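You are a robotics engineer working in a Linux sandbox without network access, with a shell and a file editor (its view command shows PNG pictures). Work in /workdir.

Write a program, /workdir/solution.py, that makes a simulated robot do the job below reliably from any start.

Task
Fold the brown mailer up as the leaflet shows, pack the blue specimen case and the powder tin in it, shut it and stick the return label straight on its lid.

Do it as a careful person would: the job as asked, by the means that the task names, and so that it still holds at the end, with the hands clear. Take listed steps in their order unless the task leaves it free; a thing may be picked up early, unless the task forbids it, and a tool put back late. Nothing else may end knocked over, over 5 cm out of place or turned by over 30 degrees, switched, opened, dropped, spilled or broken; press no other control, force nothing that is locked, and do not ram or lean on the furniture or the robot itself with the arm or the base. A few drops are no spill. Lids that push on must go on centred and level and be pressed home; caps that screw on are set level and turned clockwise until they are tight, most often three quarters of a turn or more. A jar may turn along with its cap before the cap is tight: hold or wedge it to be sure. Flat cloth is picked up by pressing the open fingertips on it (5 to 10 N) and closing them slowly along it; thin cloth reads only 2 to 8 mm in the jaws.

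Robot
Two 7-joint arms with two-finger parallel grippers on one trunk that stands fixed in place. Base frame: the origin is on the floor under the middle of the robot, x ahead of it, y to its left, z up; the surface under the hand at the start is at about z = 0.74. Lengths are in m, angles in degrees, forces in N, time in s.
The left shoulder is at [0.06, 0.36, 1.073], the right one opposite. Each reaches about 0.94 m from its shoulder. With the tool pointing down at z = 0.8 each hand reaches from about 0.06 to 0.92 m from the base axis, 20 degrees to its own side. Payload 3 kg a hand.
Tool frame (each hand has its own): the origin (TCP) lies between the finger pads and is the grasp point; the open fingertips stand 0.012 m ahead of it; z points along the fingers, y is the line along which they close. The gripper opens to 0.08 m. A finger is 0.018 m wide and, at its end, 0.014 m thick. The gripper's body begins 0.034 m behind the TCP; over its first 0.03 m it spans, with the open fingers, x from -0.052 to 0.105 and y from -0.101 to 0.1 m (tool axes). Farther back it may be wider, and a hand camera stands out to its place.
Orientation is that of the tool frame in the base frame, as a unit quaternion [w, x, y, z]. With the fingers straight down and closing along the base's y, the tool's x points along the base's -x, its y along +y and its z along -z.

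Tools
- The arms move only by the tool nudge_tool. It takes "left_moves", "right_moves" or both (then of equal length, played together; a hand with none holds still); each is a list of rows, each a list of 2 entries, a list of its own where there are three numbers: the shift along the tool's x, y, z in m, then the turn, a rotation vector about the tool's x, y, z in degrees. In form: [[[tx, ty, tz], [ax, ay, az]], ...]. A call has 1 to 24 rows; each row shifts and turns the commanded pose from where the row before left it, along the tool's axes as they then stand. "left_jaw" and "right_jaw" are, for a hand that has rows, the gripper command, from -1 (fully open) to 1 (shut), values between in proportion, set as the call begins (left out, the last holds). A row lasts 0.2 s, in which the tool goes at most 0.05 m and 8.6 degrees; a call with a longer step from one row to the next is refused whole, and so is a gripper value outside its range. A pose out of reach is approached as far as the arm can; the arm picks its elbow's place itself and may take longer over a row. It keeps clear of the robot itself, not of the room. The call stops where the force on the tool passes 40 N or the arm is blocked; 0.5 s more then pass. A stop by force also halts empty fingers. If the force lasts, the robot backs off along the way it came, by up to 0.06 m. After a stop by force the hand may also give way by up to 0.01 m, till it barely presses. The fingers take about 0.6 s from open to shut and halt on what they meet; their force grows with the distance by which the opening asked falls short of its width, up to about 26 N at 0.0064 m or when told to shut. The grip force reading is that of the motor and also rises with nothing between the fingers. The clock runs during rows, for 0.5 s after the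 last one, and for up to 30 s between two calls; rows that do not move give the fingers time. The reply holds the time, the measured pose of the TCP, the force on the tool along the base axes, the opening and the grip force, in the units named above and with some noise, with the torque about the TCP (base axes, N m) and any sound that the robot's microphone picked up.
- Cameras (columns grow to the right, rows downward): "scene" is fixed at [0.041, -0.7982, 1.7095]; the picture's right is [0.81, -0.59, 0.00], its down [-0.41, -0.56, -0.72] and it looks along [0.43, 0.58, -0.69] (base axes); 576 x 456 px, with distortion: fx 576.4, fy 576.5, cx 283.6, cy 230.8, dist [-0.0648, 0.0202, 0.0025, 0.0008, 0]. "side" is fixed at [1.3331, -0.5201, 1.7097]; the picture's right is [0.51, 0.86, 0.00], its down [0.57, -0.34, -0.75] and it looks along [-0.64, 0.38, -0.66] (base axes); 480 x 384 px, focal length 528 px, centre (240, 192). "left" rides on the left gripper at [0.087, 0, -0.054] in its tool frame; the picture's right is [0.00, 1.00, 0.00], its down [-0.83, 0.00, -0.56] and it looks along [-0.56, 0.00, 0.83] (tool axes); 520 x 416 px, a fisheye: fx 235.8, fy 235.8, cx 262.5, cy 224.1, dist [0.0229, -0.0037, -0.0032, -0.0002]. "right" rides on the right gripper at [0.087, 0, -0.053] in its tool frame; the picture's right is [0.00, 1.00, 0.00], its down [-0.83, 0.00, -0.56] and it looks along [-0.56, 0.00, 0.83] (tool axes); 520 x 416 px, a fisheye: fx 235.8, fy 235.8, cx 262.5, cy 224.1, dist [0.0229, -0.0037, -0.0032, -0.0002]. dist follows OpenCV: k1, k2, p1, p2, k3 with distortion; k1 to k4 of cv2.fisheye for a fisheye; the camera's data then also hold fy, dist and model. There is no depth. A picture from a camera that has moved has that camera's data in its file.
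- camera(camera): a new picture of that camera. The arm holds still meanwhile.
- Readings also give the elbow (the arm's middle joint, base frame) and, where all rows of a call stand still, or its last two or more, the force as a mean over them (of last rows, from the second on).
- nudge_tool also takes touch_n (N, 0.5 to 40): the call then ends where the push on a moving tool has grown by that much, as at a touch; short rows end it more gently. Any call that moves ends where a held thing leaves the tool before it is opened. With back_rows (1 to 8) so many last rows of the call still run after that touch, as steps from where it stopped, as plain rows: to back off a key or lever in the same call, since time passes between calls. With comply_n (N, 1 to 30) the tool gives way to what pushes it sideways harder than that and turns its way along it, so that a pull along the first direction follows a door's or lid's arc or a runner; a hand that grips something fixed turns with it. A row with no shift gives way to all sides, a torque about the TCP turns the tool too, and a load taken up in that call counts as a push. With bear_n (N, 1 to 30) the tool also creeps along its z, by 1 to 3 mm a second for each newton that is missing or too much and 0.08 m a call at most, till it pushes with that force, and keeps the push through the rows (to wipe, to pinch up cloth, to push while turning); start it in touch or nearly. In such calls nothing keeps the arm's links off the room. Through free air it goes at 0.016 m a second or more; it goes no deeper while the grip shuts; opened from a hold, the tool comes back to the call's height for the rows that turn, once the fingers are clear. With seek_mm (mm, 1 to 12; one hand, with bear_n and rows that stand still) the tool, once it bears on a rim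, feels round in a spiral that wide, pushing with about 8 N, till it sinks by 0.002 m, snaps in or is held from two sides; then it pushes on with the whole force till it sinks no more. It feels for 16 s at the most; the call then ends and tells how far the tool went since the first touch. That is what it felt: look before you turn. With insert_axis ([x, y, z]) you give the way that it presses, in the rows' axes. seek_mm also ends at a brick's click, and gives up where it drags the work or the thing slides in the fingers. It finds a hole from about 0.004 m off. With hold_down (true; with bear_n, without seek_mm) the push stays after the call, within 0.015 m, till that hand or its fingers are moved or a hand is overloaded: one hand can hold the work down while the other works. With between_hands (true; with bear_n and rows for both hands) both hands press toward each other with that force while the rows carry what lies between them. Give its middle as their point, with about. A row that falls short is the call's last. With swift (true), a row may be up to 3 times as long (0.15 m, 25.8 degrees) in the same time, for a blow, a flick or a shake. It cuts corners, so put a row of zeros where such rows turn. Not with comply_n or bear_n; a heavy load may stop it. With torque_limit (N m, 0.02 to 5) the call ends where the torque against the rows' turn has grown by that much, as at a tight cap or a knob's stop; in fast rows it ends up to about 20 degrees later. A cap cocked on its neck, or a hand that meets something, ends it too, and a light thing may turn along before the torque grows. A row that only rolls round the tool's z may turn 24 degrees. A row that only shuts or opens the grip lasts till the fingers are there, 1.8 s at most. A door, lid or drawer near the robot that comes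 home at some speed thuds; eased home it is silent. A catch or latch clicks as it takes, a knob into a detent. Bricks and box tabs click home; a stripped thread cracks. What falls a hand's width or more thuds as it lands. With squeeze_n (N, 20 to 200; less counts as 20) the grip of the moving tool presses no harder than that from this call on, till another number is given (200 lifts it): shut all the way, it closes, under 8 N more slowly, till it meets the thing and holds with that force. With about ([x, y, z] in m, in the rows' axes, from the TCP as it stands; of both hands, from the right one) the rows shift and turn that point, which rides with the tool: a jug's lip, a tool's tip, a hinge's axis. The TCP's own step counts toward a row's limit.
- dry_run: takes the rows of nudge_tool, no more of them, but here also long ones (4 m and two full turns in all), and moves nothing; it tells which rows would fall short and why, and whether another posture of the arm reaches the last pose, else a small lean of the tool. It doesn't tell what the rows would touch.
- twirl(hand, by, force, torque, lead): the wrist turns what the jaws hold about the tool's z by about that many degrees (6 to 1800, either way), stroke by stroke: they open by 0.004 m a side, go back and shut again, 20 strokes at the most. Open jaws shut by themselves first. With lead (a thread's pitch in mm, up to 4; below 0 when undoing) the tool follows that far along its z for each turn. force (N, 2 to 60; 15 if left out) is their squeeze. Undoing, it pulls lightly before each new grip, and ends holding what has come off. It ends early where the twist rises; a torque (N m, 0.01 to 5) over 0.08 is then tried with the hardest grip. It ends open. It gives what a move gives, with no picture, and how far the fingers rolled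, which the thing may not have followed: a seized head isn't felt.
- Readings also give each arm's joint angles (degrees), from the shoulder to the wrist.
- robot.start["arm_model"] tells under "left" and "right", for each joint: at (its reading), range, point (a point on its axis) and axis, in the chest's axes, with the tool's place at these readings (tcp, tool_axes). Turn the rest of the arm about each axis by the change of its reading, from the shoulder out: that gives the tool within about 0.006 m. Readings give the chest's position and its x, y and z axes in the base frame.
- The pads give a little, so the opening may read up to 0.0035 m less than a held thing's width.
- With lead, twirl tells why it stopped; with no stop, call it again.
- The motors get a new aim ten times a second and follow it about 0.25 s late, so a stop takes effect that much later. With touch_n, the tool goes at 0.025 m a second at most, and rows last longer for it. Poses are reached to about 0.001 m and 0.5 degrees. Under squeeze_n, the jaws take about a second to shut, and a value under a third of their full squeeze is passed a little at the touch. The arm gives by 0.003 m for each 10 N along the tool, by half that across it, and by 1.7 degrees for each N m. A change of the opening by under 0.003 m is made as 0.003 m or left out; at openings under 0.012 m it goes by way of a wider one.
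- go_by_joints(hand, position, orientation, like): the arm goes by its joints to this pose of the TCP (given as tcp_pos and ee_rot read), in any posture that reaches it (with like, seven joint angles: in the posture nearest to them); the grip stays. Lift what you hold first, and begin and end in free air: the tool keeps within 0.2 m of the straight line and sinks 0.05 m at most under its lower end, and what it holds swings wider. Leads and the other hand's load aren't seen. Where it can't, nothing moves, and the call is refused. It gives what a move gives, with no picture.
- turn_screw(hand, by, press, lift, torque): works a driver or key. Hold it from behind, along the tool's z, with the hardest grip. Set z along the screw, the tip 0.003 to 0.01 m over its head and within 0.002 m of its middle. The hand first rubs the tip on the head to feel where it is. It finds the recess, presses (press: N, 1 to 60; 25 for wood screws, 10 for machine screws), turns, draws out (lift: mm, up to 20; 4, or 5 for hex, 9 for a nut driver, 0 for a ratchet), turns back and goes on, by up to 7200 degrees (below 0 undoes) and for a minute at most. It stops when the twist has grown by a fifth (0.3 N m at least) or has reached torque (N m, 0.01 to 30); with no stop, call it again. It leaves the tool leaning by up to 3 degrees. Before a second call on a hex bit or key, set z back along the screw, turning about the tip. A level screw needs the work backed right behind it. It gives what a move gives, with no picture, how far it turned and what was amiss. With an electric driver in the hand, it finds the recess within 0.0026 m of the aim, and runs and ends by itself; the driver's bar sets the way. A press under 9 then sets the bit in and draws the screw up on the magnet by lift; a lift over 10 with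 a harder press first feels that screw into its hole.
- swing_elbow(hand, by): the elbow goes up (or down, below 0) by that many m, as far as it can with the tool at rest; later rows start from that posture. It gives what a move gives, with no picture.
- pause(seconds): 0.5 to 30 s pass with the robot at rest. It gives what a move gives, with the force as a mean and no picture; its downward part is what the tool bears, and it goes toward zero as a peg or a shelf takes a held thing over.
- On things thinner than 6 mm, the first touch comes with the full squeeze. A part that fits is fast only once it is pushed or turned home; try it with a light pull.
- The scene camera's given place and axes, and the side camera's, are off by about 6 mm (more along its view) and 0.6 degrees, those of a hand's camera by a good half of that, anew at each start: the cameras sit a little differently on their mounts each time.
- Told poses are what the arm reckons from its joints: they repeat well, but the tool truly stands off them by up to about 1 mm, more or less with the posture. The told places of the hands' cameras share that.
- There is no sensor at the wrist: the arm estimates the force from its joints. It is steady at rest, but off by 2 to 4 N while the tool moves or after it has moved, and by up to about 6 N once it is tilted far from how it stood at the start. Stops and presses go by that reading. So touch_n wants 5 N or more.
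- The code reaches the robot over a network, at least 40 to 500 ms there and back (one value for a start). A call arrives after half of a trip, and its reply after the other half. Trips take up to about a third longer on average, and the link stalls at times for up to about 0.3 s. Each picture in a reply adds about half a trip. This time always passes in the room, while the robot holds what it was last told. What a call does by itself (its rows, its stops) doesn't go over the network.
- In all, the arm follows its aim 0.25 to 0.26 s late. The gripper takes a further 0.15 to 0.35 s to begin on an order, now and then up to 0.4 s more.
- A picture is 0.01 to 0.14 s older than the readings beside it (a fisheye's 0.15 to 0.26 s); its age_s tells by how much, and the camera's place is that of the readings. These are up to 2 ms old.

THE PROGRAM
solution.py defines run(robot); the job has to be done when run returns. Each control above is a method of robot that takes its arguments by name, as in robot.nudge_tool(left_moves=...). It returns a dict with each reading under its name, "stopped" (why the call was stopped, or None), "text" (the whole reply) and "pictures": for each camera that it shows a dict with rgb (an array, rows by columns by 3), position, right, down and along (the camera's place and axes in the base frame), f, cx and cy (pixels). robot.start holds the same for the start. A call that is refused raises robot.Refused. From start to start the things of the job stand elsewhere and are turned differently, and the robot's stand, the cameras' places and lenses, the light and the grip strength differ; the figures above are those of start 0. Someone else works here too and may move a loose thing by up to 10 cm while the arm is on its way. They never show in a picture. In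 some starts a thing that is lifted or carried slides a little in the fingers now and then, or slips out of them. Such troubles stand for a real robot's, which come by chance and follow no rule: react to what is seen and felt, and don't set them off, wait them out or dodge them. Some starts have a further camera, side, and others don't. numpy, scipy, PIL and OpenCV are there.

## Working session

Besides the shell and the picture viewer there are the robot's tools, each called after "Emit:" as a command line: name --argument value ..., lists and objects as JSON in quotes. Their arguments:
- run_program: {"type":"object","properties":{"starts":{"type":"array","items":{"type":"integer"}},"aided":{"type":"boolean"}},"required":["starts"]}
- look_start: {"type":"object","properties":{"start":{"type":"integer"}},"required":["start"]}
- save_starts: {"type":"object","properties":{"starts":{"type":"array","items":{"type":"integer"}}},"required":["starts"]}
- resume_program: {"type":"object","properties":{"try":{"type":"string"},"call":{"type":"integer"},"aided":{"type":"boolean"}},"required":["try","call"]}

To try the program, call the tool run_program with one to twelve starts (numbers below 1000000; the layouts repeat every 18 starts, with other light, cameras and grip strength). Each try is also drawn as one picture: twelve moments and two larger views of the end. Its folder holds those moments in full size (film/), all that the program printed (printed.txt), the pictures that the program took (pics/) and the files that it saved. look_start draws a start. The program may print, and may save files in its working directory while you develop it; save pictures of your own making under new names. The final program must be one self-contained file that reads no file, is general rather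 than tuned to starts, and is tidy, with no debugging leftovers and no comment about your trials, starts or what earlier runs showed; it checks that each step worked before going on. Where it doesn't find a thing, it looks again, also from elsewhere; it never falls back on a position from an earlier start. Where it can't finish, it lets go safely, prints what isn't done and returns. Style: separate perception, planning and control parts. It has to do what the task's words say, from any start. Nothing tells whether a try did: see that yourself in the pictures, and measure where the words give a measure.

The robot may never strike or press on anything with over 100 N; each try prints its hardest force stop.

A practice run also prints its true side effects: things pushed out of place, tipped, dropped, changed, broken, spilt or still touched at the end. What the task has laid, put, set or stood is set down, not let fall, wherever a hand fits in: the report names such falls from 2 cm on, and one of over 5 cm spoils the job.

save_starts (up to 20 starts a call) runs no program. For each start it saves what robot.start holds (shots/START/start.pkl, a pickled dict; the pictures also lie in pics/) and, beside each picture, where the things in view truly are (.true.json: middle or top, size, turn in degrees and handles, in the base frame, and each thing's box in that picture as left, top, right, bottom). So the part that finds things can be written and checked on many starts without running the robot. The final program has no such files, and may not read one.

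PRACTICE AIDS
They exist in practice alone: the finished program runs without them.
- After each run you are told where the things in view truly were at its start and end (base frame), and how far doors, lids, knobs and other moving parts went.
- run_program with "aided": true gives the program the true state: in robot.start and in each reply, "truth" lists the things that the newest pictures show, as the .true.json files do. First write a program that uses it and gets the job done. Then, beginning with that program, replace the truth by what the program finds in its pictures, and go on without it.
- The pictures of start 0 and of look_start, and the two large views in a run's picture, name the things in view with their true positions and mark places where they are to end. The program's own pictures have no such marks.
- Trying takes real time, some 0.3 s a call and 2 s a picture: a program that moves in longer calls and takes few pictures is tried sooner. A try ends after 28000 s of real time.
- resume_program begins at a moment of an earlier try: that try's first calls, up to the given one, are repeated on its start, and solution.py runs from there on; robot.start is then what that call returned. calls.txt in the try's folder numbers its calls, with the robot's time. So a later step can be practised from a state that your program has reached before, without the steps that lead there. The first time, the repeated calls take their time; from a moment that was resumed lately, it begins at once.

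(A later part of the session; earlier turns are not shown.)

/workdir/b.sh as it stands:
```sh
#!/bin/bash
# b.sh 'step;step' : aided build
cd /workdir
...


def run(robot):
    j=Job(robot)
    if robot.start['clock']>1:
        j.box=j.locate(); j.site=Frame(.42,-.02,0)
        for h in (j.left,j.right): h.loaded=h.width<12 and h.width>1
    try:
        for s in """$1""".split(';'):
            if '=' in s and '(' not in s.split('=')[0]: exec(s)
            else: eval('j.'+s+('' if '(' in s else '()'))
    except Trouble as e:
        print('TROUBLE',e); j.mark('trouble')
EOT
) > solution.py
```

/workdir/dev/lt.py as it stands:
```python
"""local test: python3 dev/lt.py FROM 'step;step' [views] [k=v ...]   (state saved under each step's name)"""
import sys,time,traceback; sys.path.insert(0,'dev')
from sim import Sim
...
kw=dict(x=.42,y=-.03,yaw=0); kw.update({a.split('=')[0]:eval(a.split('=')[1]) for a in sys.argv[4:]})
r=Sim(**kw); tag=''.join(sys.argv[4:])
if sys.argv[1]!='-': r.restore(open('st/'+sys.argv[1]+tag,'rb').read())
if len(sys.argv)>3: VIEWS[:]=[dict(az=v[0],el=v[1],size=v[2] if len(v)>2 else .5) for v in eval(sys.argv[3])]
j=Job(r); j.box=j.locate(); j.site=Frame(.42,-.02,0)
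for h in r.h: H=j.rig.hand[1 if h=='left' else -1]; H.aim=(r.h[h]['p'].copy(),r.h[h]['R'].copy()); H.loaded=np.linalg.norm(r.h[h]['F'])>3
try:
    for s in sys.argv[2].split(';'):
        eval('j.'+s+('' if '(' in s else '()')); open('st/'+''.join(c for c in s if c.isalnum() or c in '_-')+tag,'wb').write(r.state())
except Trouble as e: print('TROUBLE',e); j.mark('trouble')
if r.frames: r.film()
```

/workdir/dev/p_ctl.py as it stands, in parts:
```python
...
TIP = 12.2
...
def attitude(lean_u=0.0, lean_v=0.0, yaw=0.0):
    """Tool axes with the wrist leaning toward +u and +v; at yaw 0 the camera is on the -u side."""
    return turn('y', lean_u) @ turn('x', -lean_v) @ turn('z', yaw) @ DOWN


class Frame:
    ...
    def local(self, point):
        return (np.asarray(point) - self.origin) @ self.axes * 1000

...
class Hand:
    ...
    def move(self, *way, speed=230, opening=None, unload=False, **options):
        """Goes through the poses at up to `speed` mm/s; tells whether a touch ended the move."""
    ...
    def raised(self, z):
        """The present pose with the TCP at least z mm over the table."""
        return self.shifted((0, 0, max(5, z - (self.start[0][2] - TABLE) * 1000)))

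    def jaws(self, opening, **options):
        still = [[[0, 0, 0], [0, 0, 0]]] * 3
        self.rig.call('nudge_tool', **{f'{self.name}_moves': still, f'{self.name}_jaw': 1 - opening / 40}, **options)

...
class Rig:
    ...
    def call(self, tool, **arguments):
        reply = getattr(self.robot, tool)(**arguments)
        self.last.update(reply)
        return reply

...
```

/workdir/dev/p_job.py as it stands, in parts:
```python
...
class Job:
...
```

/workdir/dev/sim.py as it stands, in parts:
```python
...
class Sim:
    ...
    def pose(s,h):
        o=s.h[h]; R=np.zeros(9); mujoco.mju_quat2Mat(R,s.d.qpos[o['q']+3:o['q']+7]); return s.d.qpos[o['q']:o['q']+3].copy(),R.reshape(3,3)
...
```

View /workdir/v/a.png

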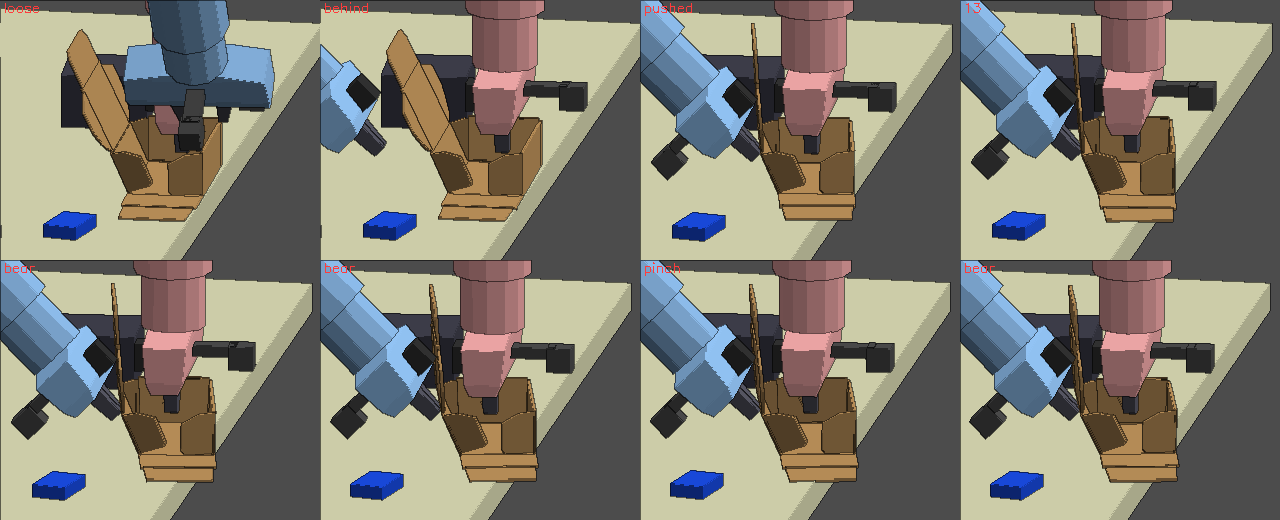

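```bash
cd /workdir && tail -20 runs/028_start0/calls.txt | tr '\n' ';'; cat > dev/exp.py <<'E'
def _part(self,side=-1):
    box = self.box
    hand, holder = self.rig.hand[side], self.rig.hand[-side]
    at = lambda v, z, lean, opening: box.pose(-10, v * side, z, attitude(0, lean * side), (0, side * opening / 2, TIP))
    hand.move(at(255, 110, 45, 55), opening=55)
    hand.move(at(250, 45, 45, 55), speed=200)
    hand.move(at(130, 48, 45, 55),at(90, 48, 45, 55), speed=100)
    hand.move(at(90.5, 42, 30, 55),at(90.5, 34, 15, 42), speed=40)
    hand.move(at(90.5, 28, 6, 28), opening=42, speed=40); self.mark('28')
def _cap(self,side=-1):
    box=self.box; hand,free=self.rig.hand[side],self.rig.hand[-side]
    at = lambda v, z, lean, opening: box.pose(-10, v * side, z, attitude(0, lean * side), (0, side * opening / 2, TIP))
    hand.loaded=False
    free.jaws(40); free.move(free.raised(120),unload=True); self.mark('loose')
    ax=attitude(0,-25*side,90*side)
    P=lambda u,v,z: box.pose(u,-side*v,z,ax,(0,side*40,TIP))
    free.move(P(0,170,250),P(175,60,240),P(175,30,165),opening=80); self.mark('behind')
    free.move(P(100,30,185),P(5,30,185),speed=80); self.mark('pulled')
    hand.move(at(90.5, 26, 0, 18), opening=28, speed=40); self.mark('18')
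    hand.move(at(90.5, 26, 0, 10), opening=18, speed=40); self.mark('10')
    hand.jaws(13); self.mark('13')
    still=[[[0,0,0],[0,0,0]]]*20
    for F in (15,28):
        r=self.rig.call('nudge_tool',**{hand.name+'_moves':still},bear_n=F); self.mark('bear'); print(r['text'][-200:] if 'click' in r['text'] else '',np.round(box.local(hand.pose[0]),1))
    r=self.rig.call('nudge_tool',**{hand.name+'_moves':still,hand.name+'_jaw':1}); self.mark('pinch'); print(r['text'][-200:] if 'click' in r['text'] else '')
    r=self.rig.call('nudge_tool',**{hand.name+'_moves':still},bear_n=28); self.mark('bear'); print(r['text'][-200:] if 'click' in r['text'] else '')
Job.cap=_cap; Job.part=_part
E
python3 dev/lt.py lift_side-1 "part;cap" "[(100,15,.55)]" | cut -c1-200; ./b.sh "cap"
```

```text
133 229.2 s nudge_tool;134 230.4 s nudge_tool;135 230.7 s camera;136 233.1 s nudge_tool;137 233.4 s camera;138 235.2 s nudge_tool;139 235.5 s camera;140 236.9 s nudge_tool;141 238.1 s nudge_tool;142 238.5 s camera;143 239.8 s nudge_tool;144 240.2 s camera;145 242.1 s nudge_tool;146 242.4 s camera;147 244.1 s nudge_tool;148 244.4 s camera;149 246.1 s nudge_tool;150 246.4 s camera;151 248.4 s nudge_tool;152 248.7 s camera;28         t155 [ 0.423 -0.019  0.742] -88.5 tilt 0.1 fw=76 bw=66 lfe=78 lbe=62 rfe=89 rbe=89 row=88 rwt=55 riw=89 gap36
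       front wall~L f 52.0, R f~R inner wall 5.8, R f~R outer wall 2.6
loose      t157 [ 0.423 -0.02   0.742] -88.5 tilt 0.1 fw=76 bw=66 lfe=78 lbe=62 rfe=89 rbe=89 row=88 rwt=55 riw=88 gap52
       front wall~L f 52.0, R f~R inner wall 2.6
behind     t160 [ 0.423 -0.02   0.742] -88.5 tilt 0.1 fw=76 bw=66 lfe=78 lbe=62 rfe=89 rbe=89 row=88 rwt=55 riw=87 gap115
       R f~R inner wall 2.3
pulled     t163 [ 0.393 -0.025  0.744] -67.0 tilt 1.2 fw=76 bw=66 l=39 tf=19 lfe=78 lbe=62 rfe=89 rbe=89 row=88 rwt=54 riw=91 gap40
       R f~R inner wall 2.9, L f~tuck flap 7.6, R link7~tuck flap 6.2, R f~R outer wall 7.8, lid~R body 2.8
18         t163 [ 0.392 -0.024  0.742] -66.5 tilt 0.1 fw=76 bw=66 l=36 tf=26 lfe=78 lbe=62 rfe=89 rbe=89 row=89 rwt=46 riw=113 gap45
       lid~R body 0.2, R link7~tuck flap 14.0, R f~R outer wall 14.7, R f~R inner wall 18.3, L f~tuck flap 9.3
10         t164 [ 0.391 -0.025  0.742] -66.4 tilt 0.2 fw=76 bw=66 l=34 tf=31 lfe=78 lbe=62 rfe=89 rbe=89 row=89 rwt=48 riw=119 gap48
       L f~tuck flap 9.9, R link7~tuck flap 16.1, R f~R outer wall 19.1, R f~R inner wall 31.0
13         t165 [ 0.39  -0.025  0.742] -66.4 tilt 0.2 fw=76 bw=66 l=33 tf=32 lfe=78 lbe=62 rfe=89 rbe=89 row=89 rwt=48 riw=119 gap48
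       L f~tuck flap 10.4, R link7~tuck flap 16.1, R f~R outer wall 22.3, R f~R inner wall 32.2
bear       t170 [ 0.39  -0.025  0.742] -66.6 tilt 0.1 fw=76 bw=66 l=32 tf=35 lfe=78 lbe=62 rfe=89 rbe=89 row=89 rwt=52 riw=118 gap50
       L f~tuck flap 10.1, R link7~tuck flap 15.9, R f~R outer wall 24.5, R f~R inner wall 32.3
 [-10.6 -85.7  38.5]
bear       t174 [ 0.39  -0.025  0.742] -67.5 tilt 0.1 fw=76 bw=67 l=26 tf=50 lfe=78 lbe=62 rfe=89 rbe=90 row=90 rwt=57 riw=120 gap48
       L f~tuck flap 12.7, R link7~tuck flap 15.1, R f~R outer wall 31.7, R f~R inner wall 33.5, R body~R wall top 10.9
 [-10.7 -86.9  35.4]
pinch      t179 [ 0.389 -0.024  0.742] -67.7 tilt 0.1 fw=76 bw=67 l=25 tf=52 lfe=78 lbe=62 rfe=90 rbe=90 row=90 rwt=58 riw=121 gap47
       L f~tuck flap 11.8, R link7~tuck flap 13.2, R f~R outer wall 40.2, R body~R wall top 34.4, R f~R inner wall 32.0

bear       t183 [ 0.389 -0.023  0.742] -67.7 tilt 0.1 fw=76 bw=67 l=24 tf=55 lfe=78 lbe=62 rfe=90 rbe=90 row=90 rwt=59 riw=120 gap46
       L f~tuck flap 10.0, R link7~tuck flap 12.4, R f~R outer wall 39.5, R body~R wall top 35.5, R f~R inner wall 33.4
```

View /workdir/v/a.png

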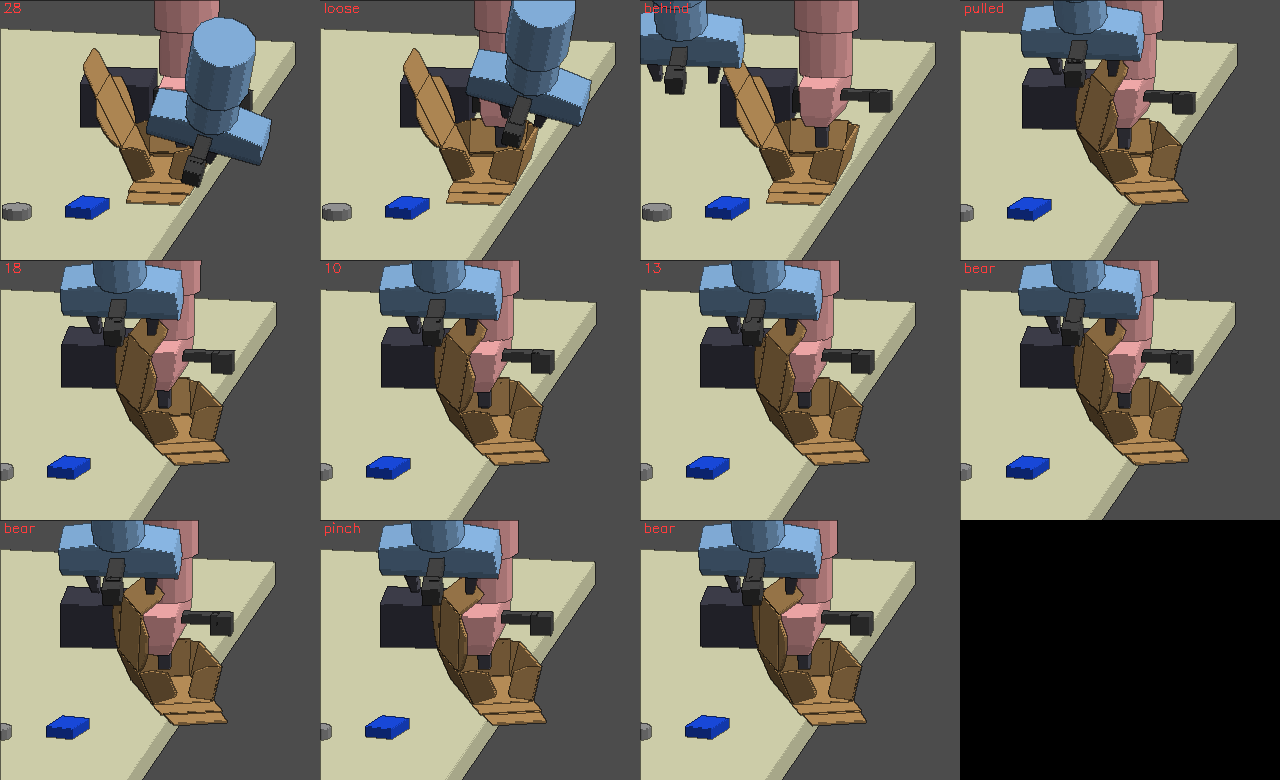

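```bash
cd /workdir; ls; ls dev st; cat b.sh; cat dev/p_ctl.py
```

```text
b.sh
dev
pics
runs
shots
solution.py
st
start0
v
dev:
aid.py
ctl0.py
e1.py
e2.py
e3.py
e4.py
e5.py
e6.py
e7.py
exp.py
geo.py
lt.py
p_ctl.py
p_job.py
sim.py
t1.py
x0.py

st:
back_wall
back_wallx=.535yaw=-3
cap
ears-1
ears1
front_wall
front_wallx=.535yaw=-3
hold_front-1
hold_front1
hold_front1356053
let_go-1
lift_side-1
part
roll_side-1
take_front_wall
take_front_wallx=.535yaw=-3
#!/bin/bash
# b.sh 'step;step' : aided build
cd /workdir
(cat dev/p_ctl.py dev/p_job.py dev/aid.py dev/exp.py; cat <<EOT


def run(robot):
    j=Job(robot)
    if robot.start['clock']>1:
        j.box=j.locate(); j.site=Frame(.42,-.02,0)
        for h in (j.left,j.right): h.loaded=h.width<12 and h.width>1
    try:
        for s in """$1""".split(';'):
            if '=' in s and '(' not in s.split('=')[0]: exec(s)
            else: eval('j.'+s+('' if '(' in s else '()'))
    except Trouble as e:
        print('TROUBLE',e); j.mark('trouble')
EOT
) > solution.py
import math

import cv2
import numpy as np
from scipy.spatial.transform import Rotation

TABLE = 0.74
LEFT, RIGHT = 1, -1
TIP = 12.2
DOWN = np.array([[-1., 0, 0], [0, 1, 0], [0, 0, -1]])


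def turn(axis, degrees):
    return Rotation.from_euler(axis, degrees, degrees=True).as_matrix()


def sin(degrees):
    return math.sin(math.radians(degrees))


def cos(degrees):
    return math.cos(math.radians(degrees))


def sweep(first, last, step=8.0):
    return np.linspace(first, last, int(abs(last - first) / step) + 2)


def attitude(lean_u=0.0, lean_v=0.0, yaw=0.0):
    """Tool axes with the wrist leaning toward +u and +v; at yaw 0 the camera is on the -u side."""
    return turn('y', lean_u) @ turn('x', -lean_v) @ turn('z', yaw) @ DOWN


class Frame:
    """A frame on the table, used in mm: u ahead, v to the left, z up."""

    def __init__(self, x, y, yaw):
        self.origin = np.array([x, y, TABLE])
        self.yaw = yaw
        self.axes = turn('z', yaw)

    def point(self, u, v, z=0.0):
        return self.origin + self.axes @ np.array([u, v, z]) / 1000

    def local(self, point):
        return (np.asarray(point) - self.origin) @ self.axes * 1000

    def pose(self, u, v, z, axes=DOWN, at=(0, 0, TIP)):
        """The tool pose that puts the tool's point `at` on (u, v, z)."""
        axes = self.axes @ axes
        return self.point(u, v, z) - axes @ np.array(at) / 1000, axes


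class Trouble(Exception):
    """A step did not work."""


class Hand:
    def __init__(self, rig, side):
        self.rig, self.side = rig, side
        self.name = 'left' if side == LEFT else 'right'
        self.aim = None
        self.loaded = False

    def reading(self, key):
        return self.rig.last[f'{self.name}_{key}']

    @property
    def pose(self):
        w, x, y, z = self.reading('ee_rot')
        return np.array(self.reading('tcp_pos')), Rotation.from_quat([x, y, z, w]).as_matrix()

    @property
    def width(self):
        return self.reading('gripper_width') * 1000

    @property
    def force(self):
        return np.array(self.reading('ft_force'))

    @property
    def start(self):
        """Where the next rows begin: under load the commanded pose is not the measured one."""
        return self.aim if self.loaded and self.aim else self.pose

    def rows(self, way, speed):
        place, axes = self.start
        rows = []
        for goal, goal_axes in way:
            spin = Rotation.from_matrix(axes.T @ goal_axes).as_rotvec()
            count = max(1, math.ceil(np.linalg.norm(goal - place) * 5000 / speed),
                        math.ceil(np.degrees(np.linalg.norm(spin)) / 8.4))
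            for _ in range(count):
                rows.append([(axes.T @ (goal - place) / count).tolist(), np.degrees(spin / count).tolist()])
                axes = axes @ Rotation.from_rotvec(spin / count).as_matrix()
            place = goal
        return rows

    def play(self, way, speed, options):
        rows = self.rows(way, speed)
        self.aim = None
        for first in range(0, len(rows), 24):
            stop = self.rig.call('nudge_tool', **{f'{self.name}_moves': rows[first:first + 24]}, **options)['stopped']
            if stop and 'touch_n' in options and 'as much as' in stop:
                return True
            if stop:
                raise Trouble(f'the {self.name} hand was {stop}')
        return False

    def move(self, *way, speed=230, opening=None, unload=False, **options):
        """Goes through the poses at up to `speed` mm/s; tells whether a touch ended the move."""
        if opening is not None:
            options[f'{self.name}_jaw'] = 1 - opening / 40
        if self.play(way, speed, options):
            return True
        self.loaded = self.loaded and not unload
        if not self.loaded and self.miss(way[-1]) > 6:
            self.play(way[-1:], min(speed, 80), {})
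        if self.miss(way[-1]) > (15 if self.loaded else 6):
            raise Trouble(f'the {self.name} hand fell {self.miss(way[-1]):.0f} mm short')
        self.aim = way[-1]
        return False

    def miss(self, goal):
        return np.linalg.norm(self.pose[0] - goal[0]) * 1000

    def shifted(self, shift):
        place, axes = self.start
        return place + np.array(shift) / 1000, axes

    def backed(self, distance):
        return self.shifted(-distance * self.start[1][:, 2])

    def raised(self, z):
        """The present pose with the TCP at least z mm over the table."""
        return self.shifted((0, 0, max(5, z - (self.start[0][2] - TABLE) * 1000)))

    def jaws(self, opening, **options):
        still = [[[0, 0, 0], [0, 0, 0]]] * 3
        self.rig.call('nudge_tool', **{f'{self.name}_moves': still, f'{self.name}_jaw': 1 - opening / 40}, **options)

    def grip(self, **options):
        self.jaws(0, **options)
        self.loaded = True

    def press(self, force, reach=16):
        """Feels its way down and stays pressing with about that force."""
        if not self.move(self.shifted((0, 0, -reach)), speed=15, touch_n=6):
            raise Trouble(f'the {self.name} hand felt nothing under it')
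        self.loaded = True
        self.move(self.shifted((0, 0, -max(force - 4, 0) / 3.4)), speed=20)


class Rig:
    def __init__(self, robot):
        self.robot = robot
        self.last = dict(robot.start)
        self.hand = {side: Hand(self, side) for side in (LEFT, RIGHT)}

    def call(self, tool, **arguments):
        reply = getattr(self.robot, tool)(**arguments)
        self.last.update(reply)
        return reply

    def wait(self, seconds):
        self.call('pause', seconds=seconds)
```

```bash
cd /workdir; cat dev/p_job.py; cat dev/aid.py; cat dev/exp.py; cat dev/lt.py
```

```text
HALF, WALL, SIDE, EAR_V = 51.5, 62.8, 88.3, 85.0
MID = 1.5


def front_grip(box, wall, base=0.0, v=-55.0, reach=45.0, slack=0.0):
    """Pose of a hand that holds the front wall, with wall and base raised to these angles."""
    radius = 2 * HALF + slack
    u = HALF - radius * cos(base) - reach * cos(wall)
    z = MID + radius * sin(base) + reach * sin(wall)
    return box.pose(u, v, z, attitude(wall - 90, 0, 90), (0, 0, 0))


def between(a, b, t):
    x, y, _ = a.origin + t * (b.origin - a.origin)
    return Frame(x, y, a.yaw + t * (b.yaw - a.yaw))


class Job:
    edge, site_y = .365, -.02
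    def __init__(self, robot):
        self.rig = Rig(robot)
        self.left, self.right = self.rig.hand[LEFT], self.rig.hand[RIGHT]

    def take_front_wall(self):
        """Slides the blank till its front wall overhangs the table, grips that and sets the blank square."""
        left, right = self.left, self.right
        box = self.locate()
        self.site = Frame(self.edge + .055, self.site_y, 0)
        self.grip_v = -55.0
        right.move((np.array([.42, self.site_y - .27, TABLE + .25]), attitude(0, 0, 45)))
        for _ in range(6):
            tcp = box.point(-88, self.grip_v)
            shift = np.array([self.edge - .036 - tcp[0], self.site.origin[1] - box.origin[1], 0]) * 1000
            near = abs(shift[0]) < 12 and abs(shift[1]) < 30
            u, v = (150, 0) if near else (70, 0)
            left.move(box.pose(u, v, 60), box.pose(u, v, 12), opening=70, speed=200)
            left.press(12)
            if near:
                break
            shift *= min(1.25, 200 / np.linalg.norm(shift))
            left.move(left.shifted(shift), speed=60, bear_n=20)
            left.move(left.raised(60), unload=True)
            box = self.locate(); self.mark('drag')
        grip, axes = front_grip(box, 35)
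        right.move(box.pose(-150, -55, 110, attitude(0, 0, 90)), (grip + box.axes @ (-.04, 0, .03), axes), opening=80)
        right.move((grip + box.axes @ (-.03, 0, -.01), axes), (grip + (0, 0, -.005), axes), (grip, axes), speed=100)
        right.grip(); self.mark('grip')
        left.move(left.raised(120), unload=True)
        right.move(*[front_grip(between(box, self.site, t), 35) for t in np.linspace(0, 1, 8)], speed=100); self.mark('placed')

    def back_wall(self):
        box = self.site
        left, right = self.left, self.right
        hold = attitude(20, 0, -179)
        left.move(box.pose(120, 150, 130, attitude(0, 0, -120)), box.pose(178, 82, 80, hold), box.pose(178, 82, 12, hold, (9, 0, TIP)), opening=60)
        left.press(20); self.mark('hold')
        way = lambda first, last: [front_grip(box, min(95, a + 35), a, slack=-5 * min(1, a / 60)) for a in sweep(first, last, 6)]
        right.move(*way(0, 60), speed=100); self.mark('60')
        right.move(*way(60, 130), speed=100); right.move(*way(130, 142), speed=25); self.rig.wait(2); self.mark('143')
        right.move(*way(142, 80), speed=100); self.mark('80')
        left.move(left.backed(50), box.pose(150, 240, 170, attitude(0, 0, -135)), box.pose(50, 300, 200, attitude(0, 0, -90)), unload=True)
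        right.move(*way(80, 0), speed=100); self.mark('0')

    def front_wall(self):
        box = self.locate()
        left, right = self.left, self.right
        hold = attitude(0, 0, -90)
        left.move(box.pose(0, 190, 120, hold), box.pose(0, 190, 11, hold), opening=60)
        left.press(25); self.mark('hold')
        right.move(*[front_grip(box, a) for a in sweep(35, 88)], speed=100); self.mark('88')
        right.jaws(80)
        right.move(right.shifted((-20, 0, 70)), box.pose(-125, -35, 90), box.pose(-125, -35, 24), unload=True)
        right.jaws(0); self.mark('behind')
        way = [box.pose(-HALF - 48 * cos(a) - 2 * sin(a), -35, MID + 48 * sin(a) - 2 * cos(a), DOWN, (-9, 0, TIP)) for a in sweep(35, 141, 6)]
        right.move(*way[:-4], speed=100)
        right.move(*way[-4:], speed=20); self.rig.wait(2); self.mark('143')
        right.move(*way[-6:5:-2], box.pose(-100, -35, 45), box.pose(-110, -35, 120), speed=120)
        self.mark('free')

    def hold_front(self, side, lean=8, v=50, z=46, box=None):
        box = self.box = box or self.locate()
        hand = self.rig.hand[side]
        axes = attitude(0, lean * side, -90 * side)
        at = lambda z: box.pose(-HALF - 1, v * side, z, axes, (0, 0, 0))
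        hand.move(hand.raised(130), box.pose(-70, 120 * side, 130, axes), at(110), opening=50, unload=True)
        hand.move(at(z), speed=150)
        hand.grip()
        hand.move(hand.shifted((0, 0, -3)), speed=20); self.mark('holding')

    def ears(self, side, top=120, low=14):
        box = self.box
        hand = self.rig.hand[side]
        axes = attitude(0, 45 * side, 90 * side)

        def at(end, fold, z, radius=38, gap=0):
            off = 1.5 + gap
            u = end * (HALF + (4 if end > 0 else 2) - radius * sin(fold) + off * cos(fold))
            v = side * (EAR_V + radius * cos(fold) + off * sin(fold))
            edge = 40 + 12 * (np.clip((fold - 70) / 40, 0, 1) if end > 0 else np.clip((110 - fold) / 40, 0, 1))
            return box.pose(u, v, z, axes, (9, -side * edge, TIP))
        hand.move(hand.raised(120), unload=True)
        hand.move(box.pose(-120, 190 * side, 130, axes), at(-1, 0, 50, 38, 25), opening=80)
        hand.move(at(-1, 0, 35, 38, 10), speed=150); self.mark('before')
        way = lambda first, last: [at(-1, a, 35 + max(0, a - 90) * .3) for a in sweep(first, last, 10)]
        hand.move(*way(0, 90), speed=100); self.mark('90')
        hand.move(*way(90, 150), speed=100); self.rig.wait(2); self.mark('150')
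        hand.move(*way(150, 90), box.pose(-30, 170 * side, 50, axes), speed=150); self.mark('front ear')
        hand.move(at(1, 0, low + 7, 75, 12), at(1, 0, low + 7, 38, 12), speed=150); self.mark('behind')
        hand.move(*[at(1, a, low + 7) for a in sweep(0, 60, 10)], speed=100); self.mark('60')
        hand.move(*[at(1, a, low + 7) for a in sweep(60, top, 10)], speed=100); self.rig.wait(2); self.mark('top')
        hand.move(*[at(1, a, low + 7) for a in sweep(top, 90, 10)], hand.shifted((0, 110 * side, 30)), speed=150); self.mark('back ear')

    def let_go(self, side):
        hand = self.rig.hand[side]
        hand.jaws(40)
        hand.move(hand.raised(110), unload=True)
        hand.move(hand.shifted((-20, 130 * side, 20)))

    def leaned(self, pose, by):
        spin = self.box.axes @ turn('y', by) @ self.box.axes.T
        hinge = self.box.point(-HALF, 0, MID)
        return hinge + spin @ (pose[0] - hinge), spin @ pose[1]

    def lift_side(self, side):
        box = self.box
        hand, holder = self.rig.hand[side], self.rig.hand[-side]
        axes = attitude(0, 45 * side, 90 * side)
        at = lambda v, z: box.pose(-30, v * side, z, axes, (9, 0, TIP))
        holder.move(*[self.leaned(holder.start, a) for a in (-7, -14)], speed=60)
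        held = holder.start
        roll = box.axes @ turn('x', 7 * side) @ box.axes.T
        pivot = box.point(0, -SIDE * side, -2)
        hand.move(at(236, 70), opening=0)
        hand.move(at(236, 17), speed=120)
        holder.move((pivot + roll @ (held[0] - pivot), roll @ held[1]), speed=40); self.mark('rolled')
        hand.move(at(202, 17), at(196, 40), speed=100)
        holder.move(held, speed=40); self.mark('under')
        arc = lambda radius, first, last: [at(SIDE + radius * cos(a) + 1.5 * sin(a), radius * sin(a)) for a in sweep(first, last, 10)]
        hand.move(*arc(112, 25, 50), *arc(106, 55, 68), speed=100); self.mark('arc')
        hand.move(at(142, 72), at(145, 46), at(135, 32), speed=100); self.mark('low')
        hand.move(*arc(55, 36, 60), speed=80); self.mark('60')
        hand.move(*arc(55, 60, 89), speed=60); self.rig.wait(1); self.mark('up')
        hand.move(at(140, 40), at(200, 70), at(220, 130), speed=150); self.mark('back')

    def roll_side(self, side):
        box = self.box
        hand, holder = self.rig.hand[side], self.rig.hand[-side]
        at = lambda v, z, lean, opening: box.pose(-4, v * side, z, attitude(0, lean * side), (0, side * opening / 2, TIP))
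        hand.move(at(255, 110, 45, 55), opening=55)
        hand.move(at(250, 45, 45, 55), speed=200); self.mark('ready')
        hand.move(at(130, 48, 45, 55), speed=100); self.mark('half')
        hand.move(at(90, 48, 45, 55), speed=60); self.mark('over')
        holder.move(*[self.leaned(holder.start, a) for a in (7, 15)], speed=60)
        before = 55
        for v, z, lean, opening in ((90.5, 42, 30, 55), (90.5, 34, 15, 42), (90.5, 28, 6, 28), (90.5, 26, 0, 18), (90.5, 26, 0, 10)):
            hand.move(at(v, z, lean, opening), opening=before, speed=40); self.mark(str(opening))
            before = opening
        hand.grip(); self.mark('pinch')


def truth_frame(T):
    T={t['name'].replace('brown mailer ',''):t for t in T}
    m=T['brown mailer']; c=m['centre']; a=m['yaw']+90
    l=T.get('left outer wall'); r=T.get('right outer wall')
    if l and r:
        d=np.array(l['pivot'])-r['pivot']; a=np.degrees(np.arctan2(-d[0],d[1]))
    return Frame(c[0],c[1],a),{k:t['now'] for k,t in T.items() if 'now' in t},T
def _truth(self):
    T={}
    for c in getattr(self,'aidcams',('side',)):
        T.update({t['name']:t for t in self.rig.call('camera',camera=c)['truth']})
    return list(T.values())
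def _locate(self):
    box,self.angles,self.T=truth_frame(_truth(self)); return box
def _mark(self,tag,**kw):
    r=self.rig.robot
    if type(r).__name__=='Sim':
        r.report(tag)
        for k in VIEWS: r.shot(tag,**{**k,**kw})
    else:
        box,A,T=truth_frame(_truth(self)); m=T['brown mailer']; L=self.rig.last
        print('%-8s t%.0f'%(tag,L['clock']),m['centre'],'%.1f'%box.yaw,'tilt',m['tilt'],' '.join('%s=%.0f'%(''.join(w[0] for w in k.split()),a) for k,a in A.items() if abs(a)>2.5),'F',*[np.round(h.force).astype(int) for h in (self.left,self.right)],'w %.1f %.1f'%(self.left.width,self.right.width))
VIEWS=[dict()]
Job.locate=_locate; Job.mark=_mark
def _part(self,side=-1):
    box = self.box
    hand, holder = self.rig.hand[side], self.rig.hand[-side]
    at = lambda v, z, lean, opening: box.pose(-10, v * side, z, attitude(0, lean * side), (0, side * opening / 2, TIP))
    hand.move(at(255, 110, 45, 55), opening=55)
    hand.move(at(250, 45, 45, 55), speed=200)
    hand.move(at(130, 48, 45, 55),at(90, 48, 45, 55), speed=100)
    hand.move(at(90.5, 42, 30, 55),at(90.5, 34, 15, 42), speed=40)
    hand.move(at(90.5, 28, 6, 28), opening=42, speed=40); self.mark('28')
def _cap(self,side=-1):
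    box=self.box; hand,free=self.rig.hand[side],self.rig.hand[-side]
    at = lambda v, z, lean, opening: box.pose(-10, v * side, z, attitude(0, lean * side), (0, side * opening / 2, TIP))
    hand.loaded=False
    free.jaws(40); free.move(free.raised(120),unload=True); self.mark('loose')
    ax=attitude(0,-25*side,90*side)
    P=lambda u,v,z: box.pose(u,-side*v,z,ax,(0,side*40,TIP))
    free.move(P(0,170,250),P(175,60,240),P(175,30,165),opening=80); self.mark('behind')
    free.move(P(100,30,185),P(5,30,185),speed=80); self.mark('pulled')
    hand.move(at(90.5, 26, 0, 18), opening=28, speed=40); self.mark('18')
    hand.move(at(90.5, 26, 0, 10), opening=18, speed=40); self.mark('10')
    hand.jaws(13); self.mark('13')
    still=[[[0,0,0],[0,0,0]]]*20
    for F in (15,28):
        r=self.rig.call('nudge_tool',**{hand.name+'_moves':still},bear_n=F); self.mark('bear'); print(r['text'][-200:] if 'click' in r['text'] else '',np.round(box.local(hand.pose[0]),1))
    r=self.rig.call('nudge_tool',**{hand.name+'_moves':still,hand.name+'_jaw':1}); self.mark('pinch'); print(r['text'][-200:] if 'click' in r['text'] else '')
    r=self.rig.call('nudge_tool',**{hand.name+'_moves':still},bear_n=28); self.mark('bear'); print(r['text'][-200:] if 'click' in r['text'] else '')
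Job.cap=_cap; Job.part=_part
"""local test: python3 dev/lt.py FROM 'step;step' [views] [k=v ...]   (state saved under each step's name)"""
import sys,time,traceback; sys.path.insert(0,'dev')
from sim import Sim
for n in ('p_ctl','p_job','aid','exp'): exec(compile(open('dev/%s.py'%n).read(),n,'exec'))
kw=dict(x=.42,y=-.03,yaw=0); kw.update({a.split('=')[0]:eval(a.split('=')[1]) for a in sys.argv[4:]})
r=Sim(**kw); tag=''.join(sys.argv[4:])
if sys.argv[1]!='-': r.restore(open('st/'+sys.argv[1]+tag,'rb').read())
if len(sys.argv)>3: VIEWS[:]=[dict(az=v[0],el=v[1],size=v[2] if len(v)>2 else .5) for v in eval(sys.argv[3])]
j=Job(r); j.box=j.locate(); j.site=Frame(.42,-.02,0)
for h in r.h: H=j.rig.hand[1 if h=='left' else -1]; H.aim=(r.h[h]['p'].copy(),r.h[h]['R'].copy()); H.loaded=np.linalg.norm(r.h[h]['F'])>3
try:
    for s in sys.argv[2].split(';'):
        eval('j.'+s+('' if '(' in s else '()')); open('st/'+''.join(c for c in s if c.isalnum() or c in '_-')+tag,'wb').write(r.state())
except Trouble as e: print('TROUBLE',e); j.mark('trouble')
if r.frames: r.film()
```

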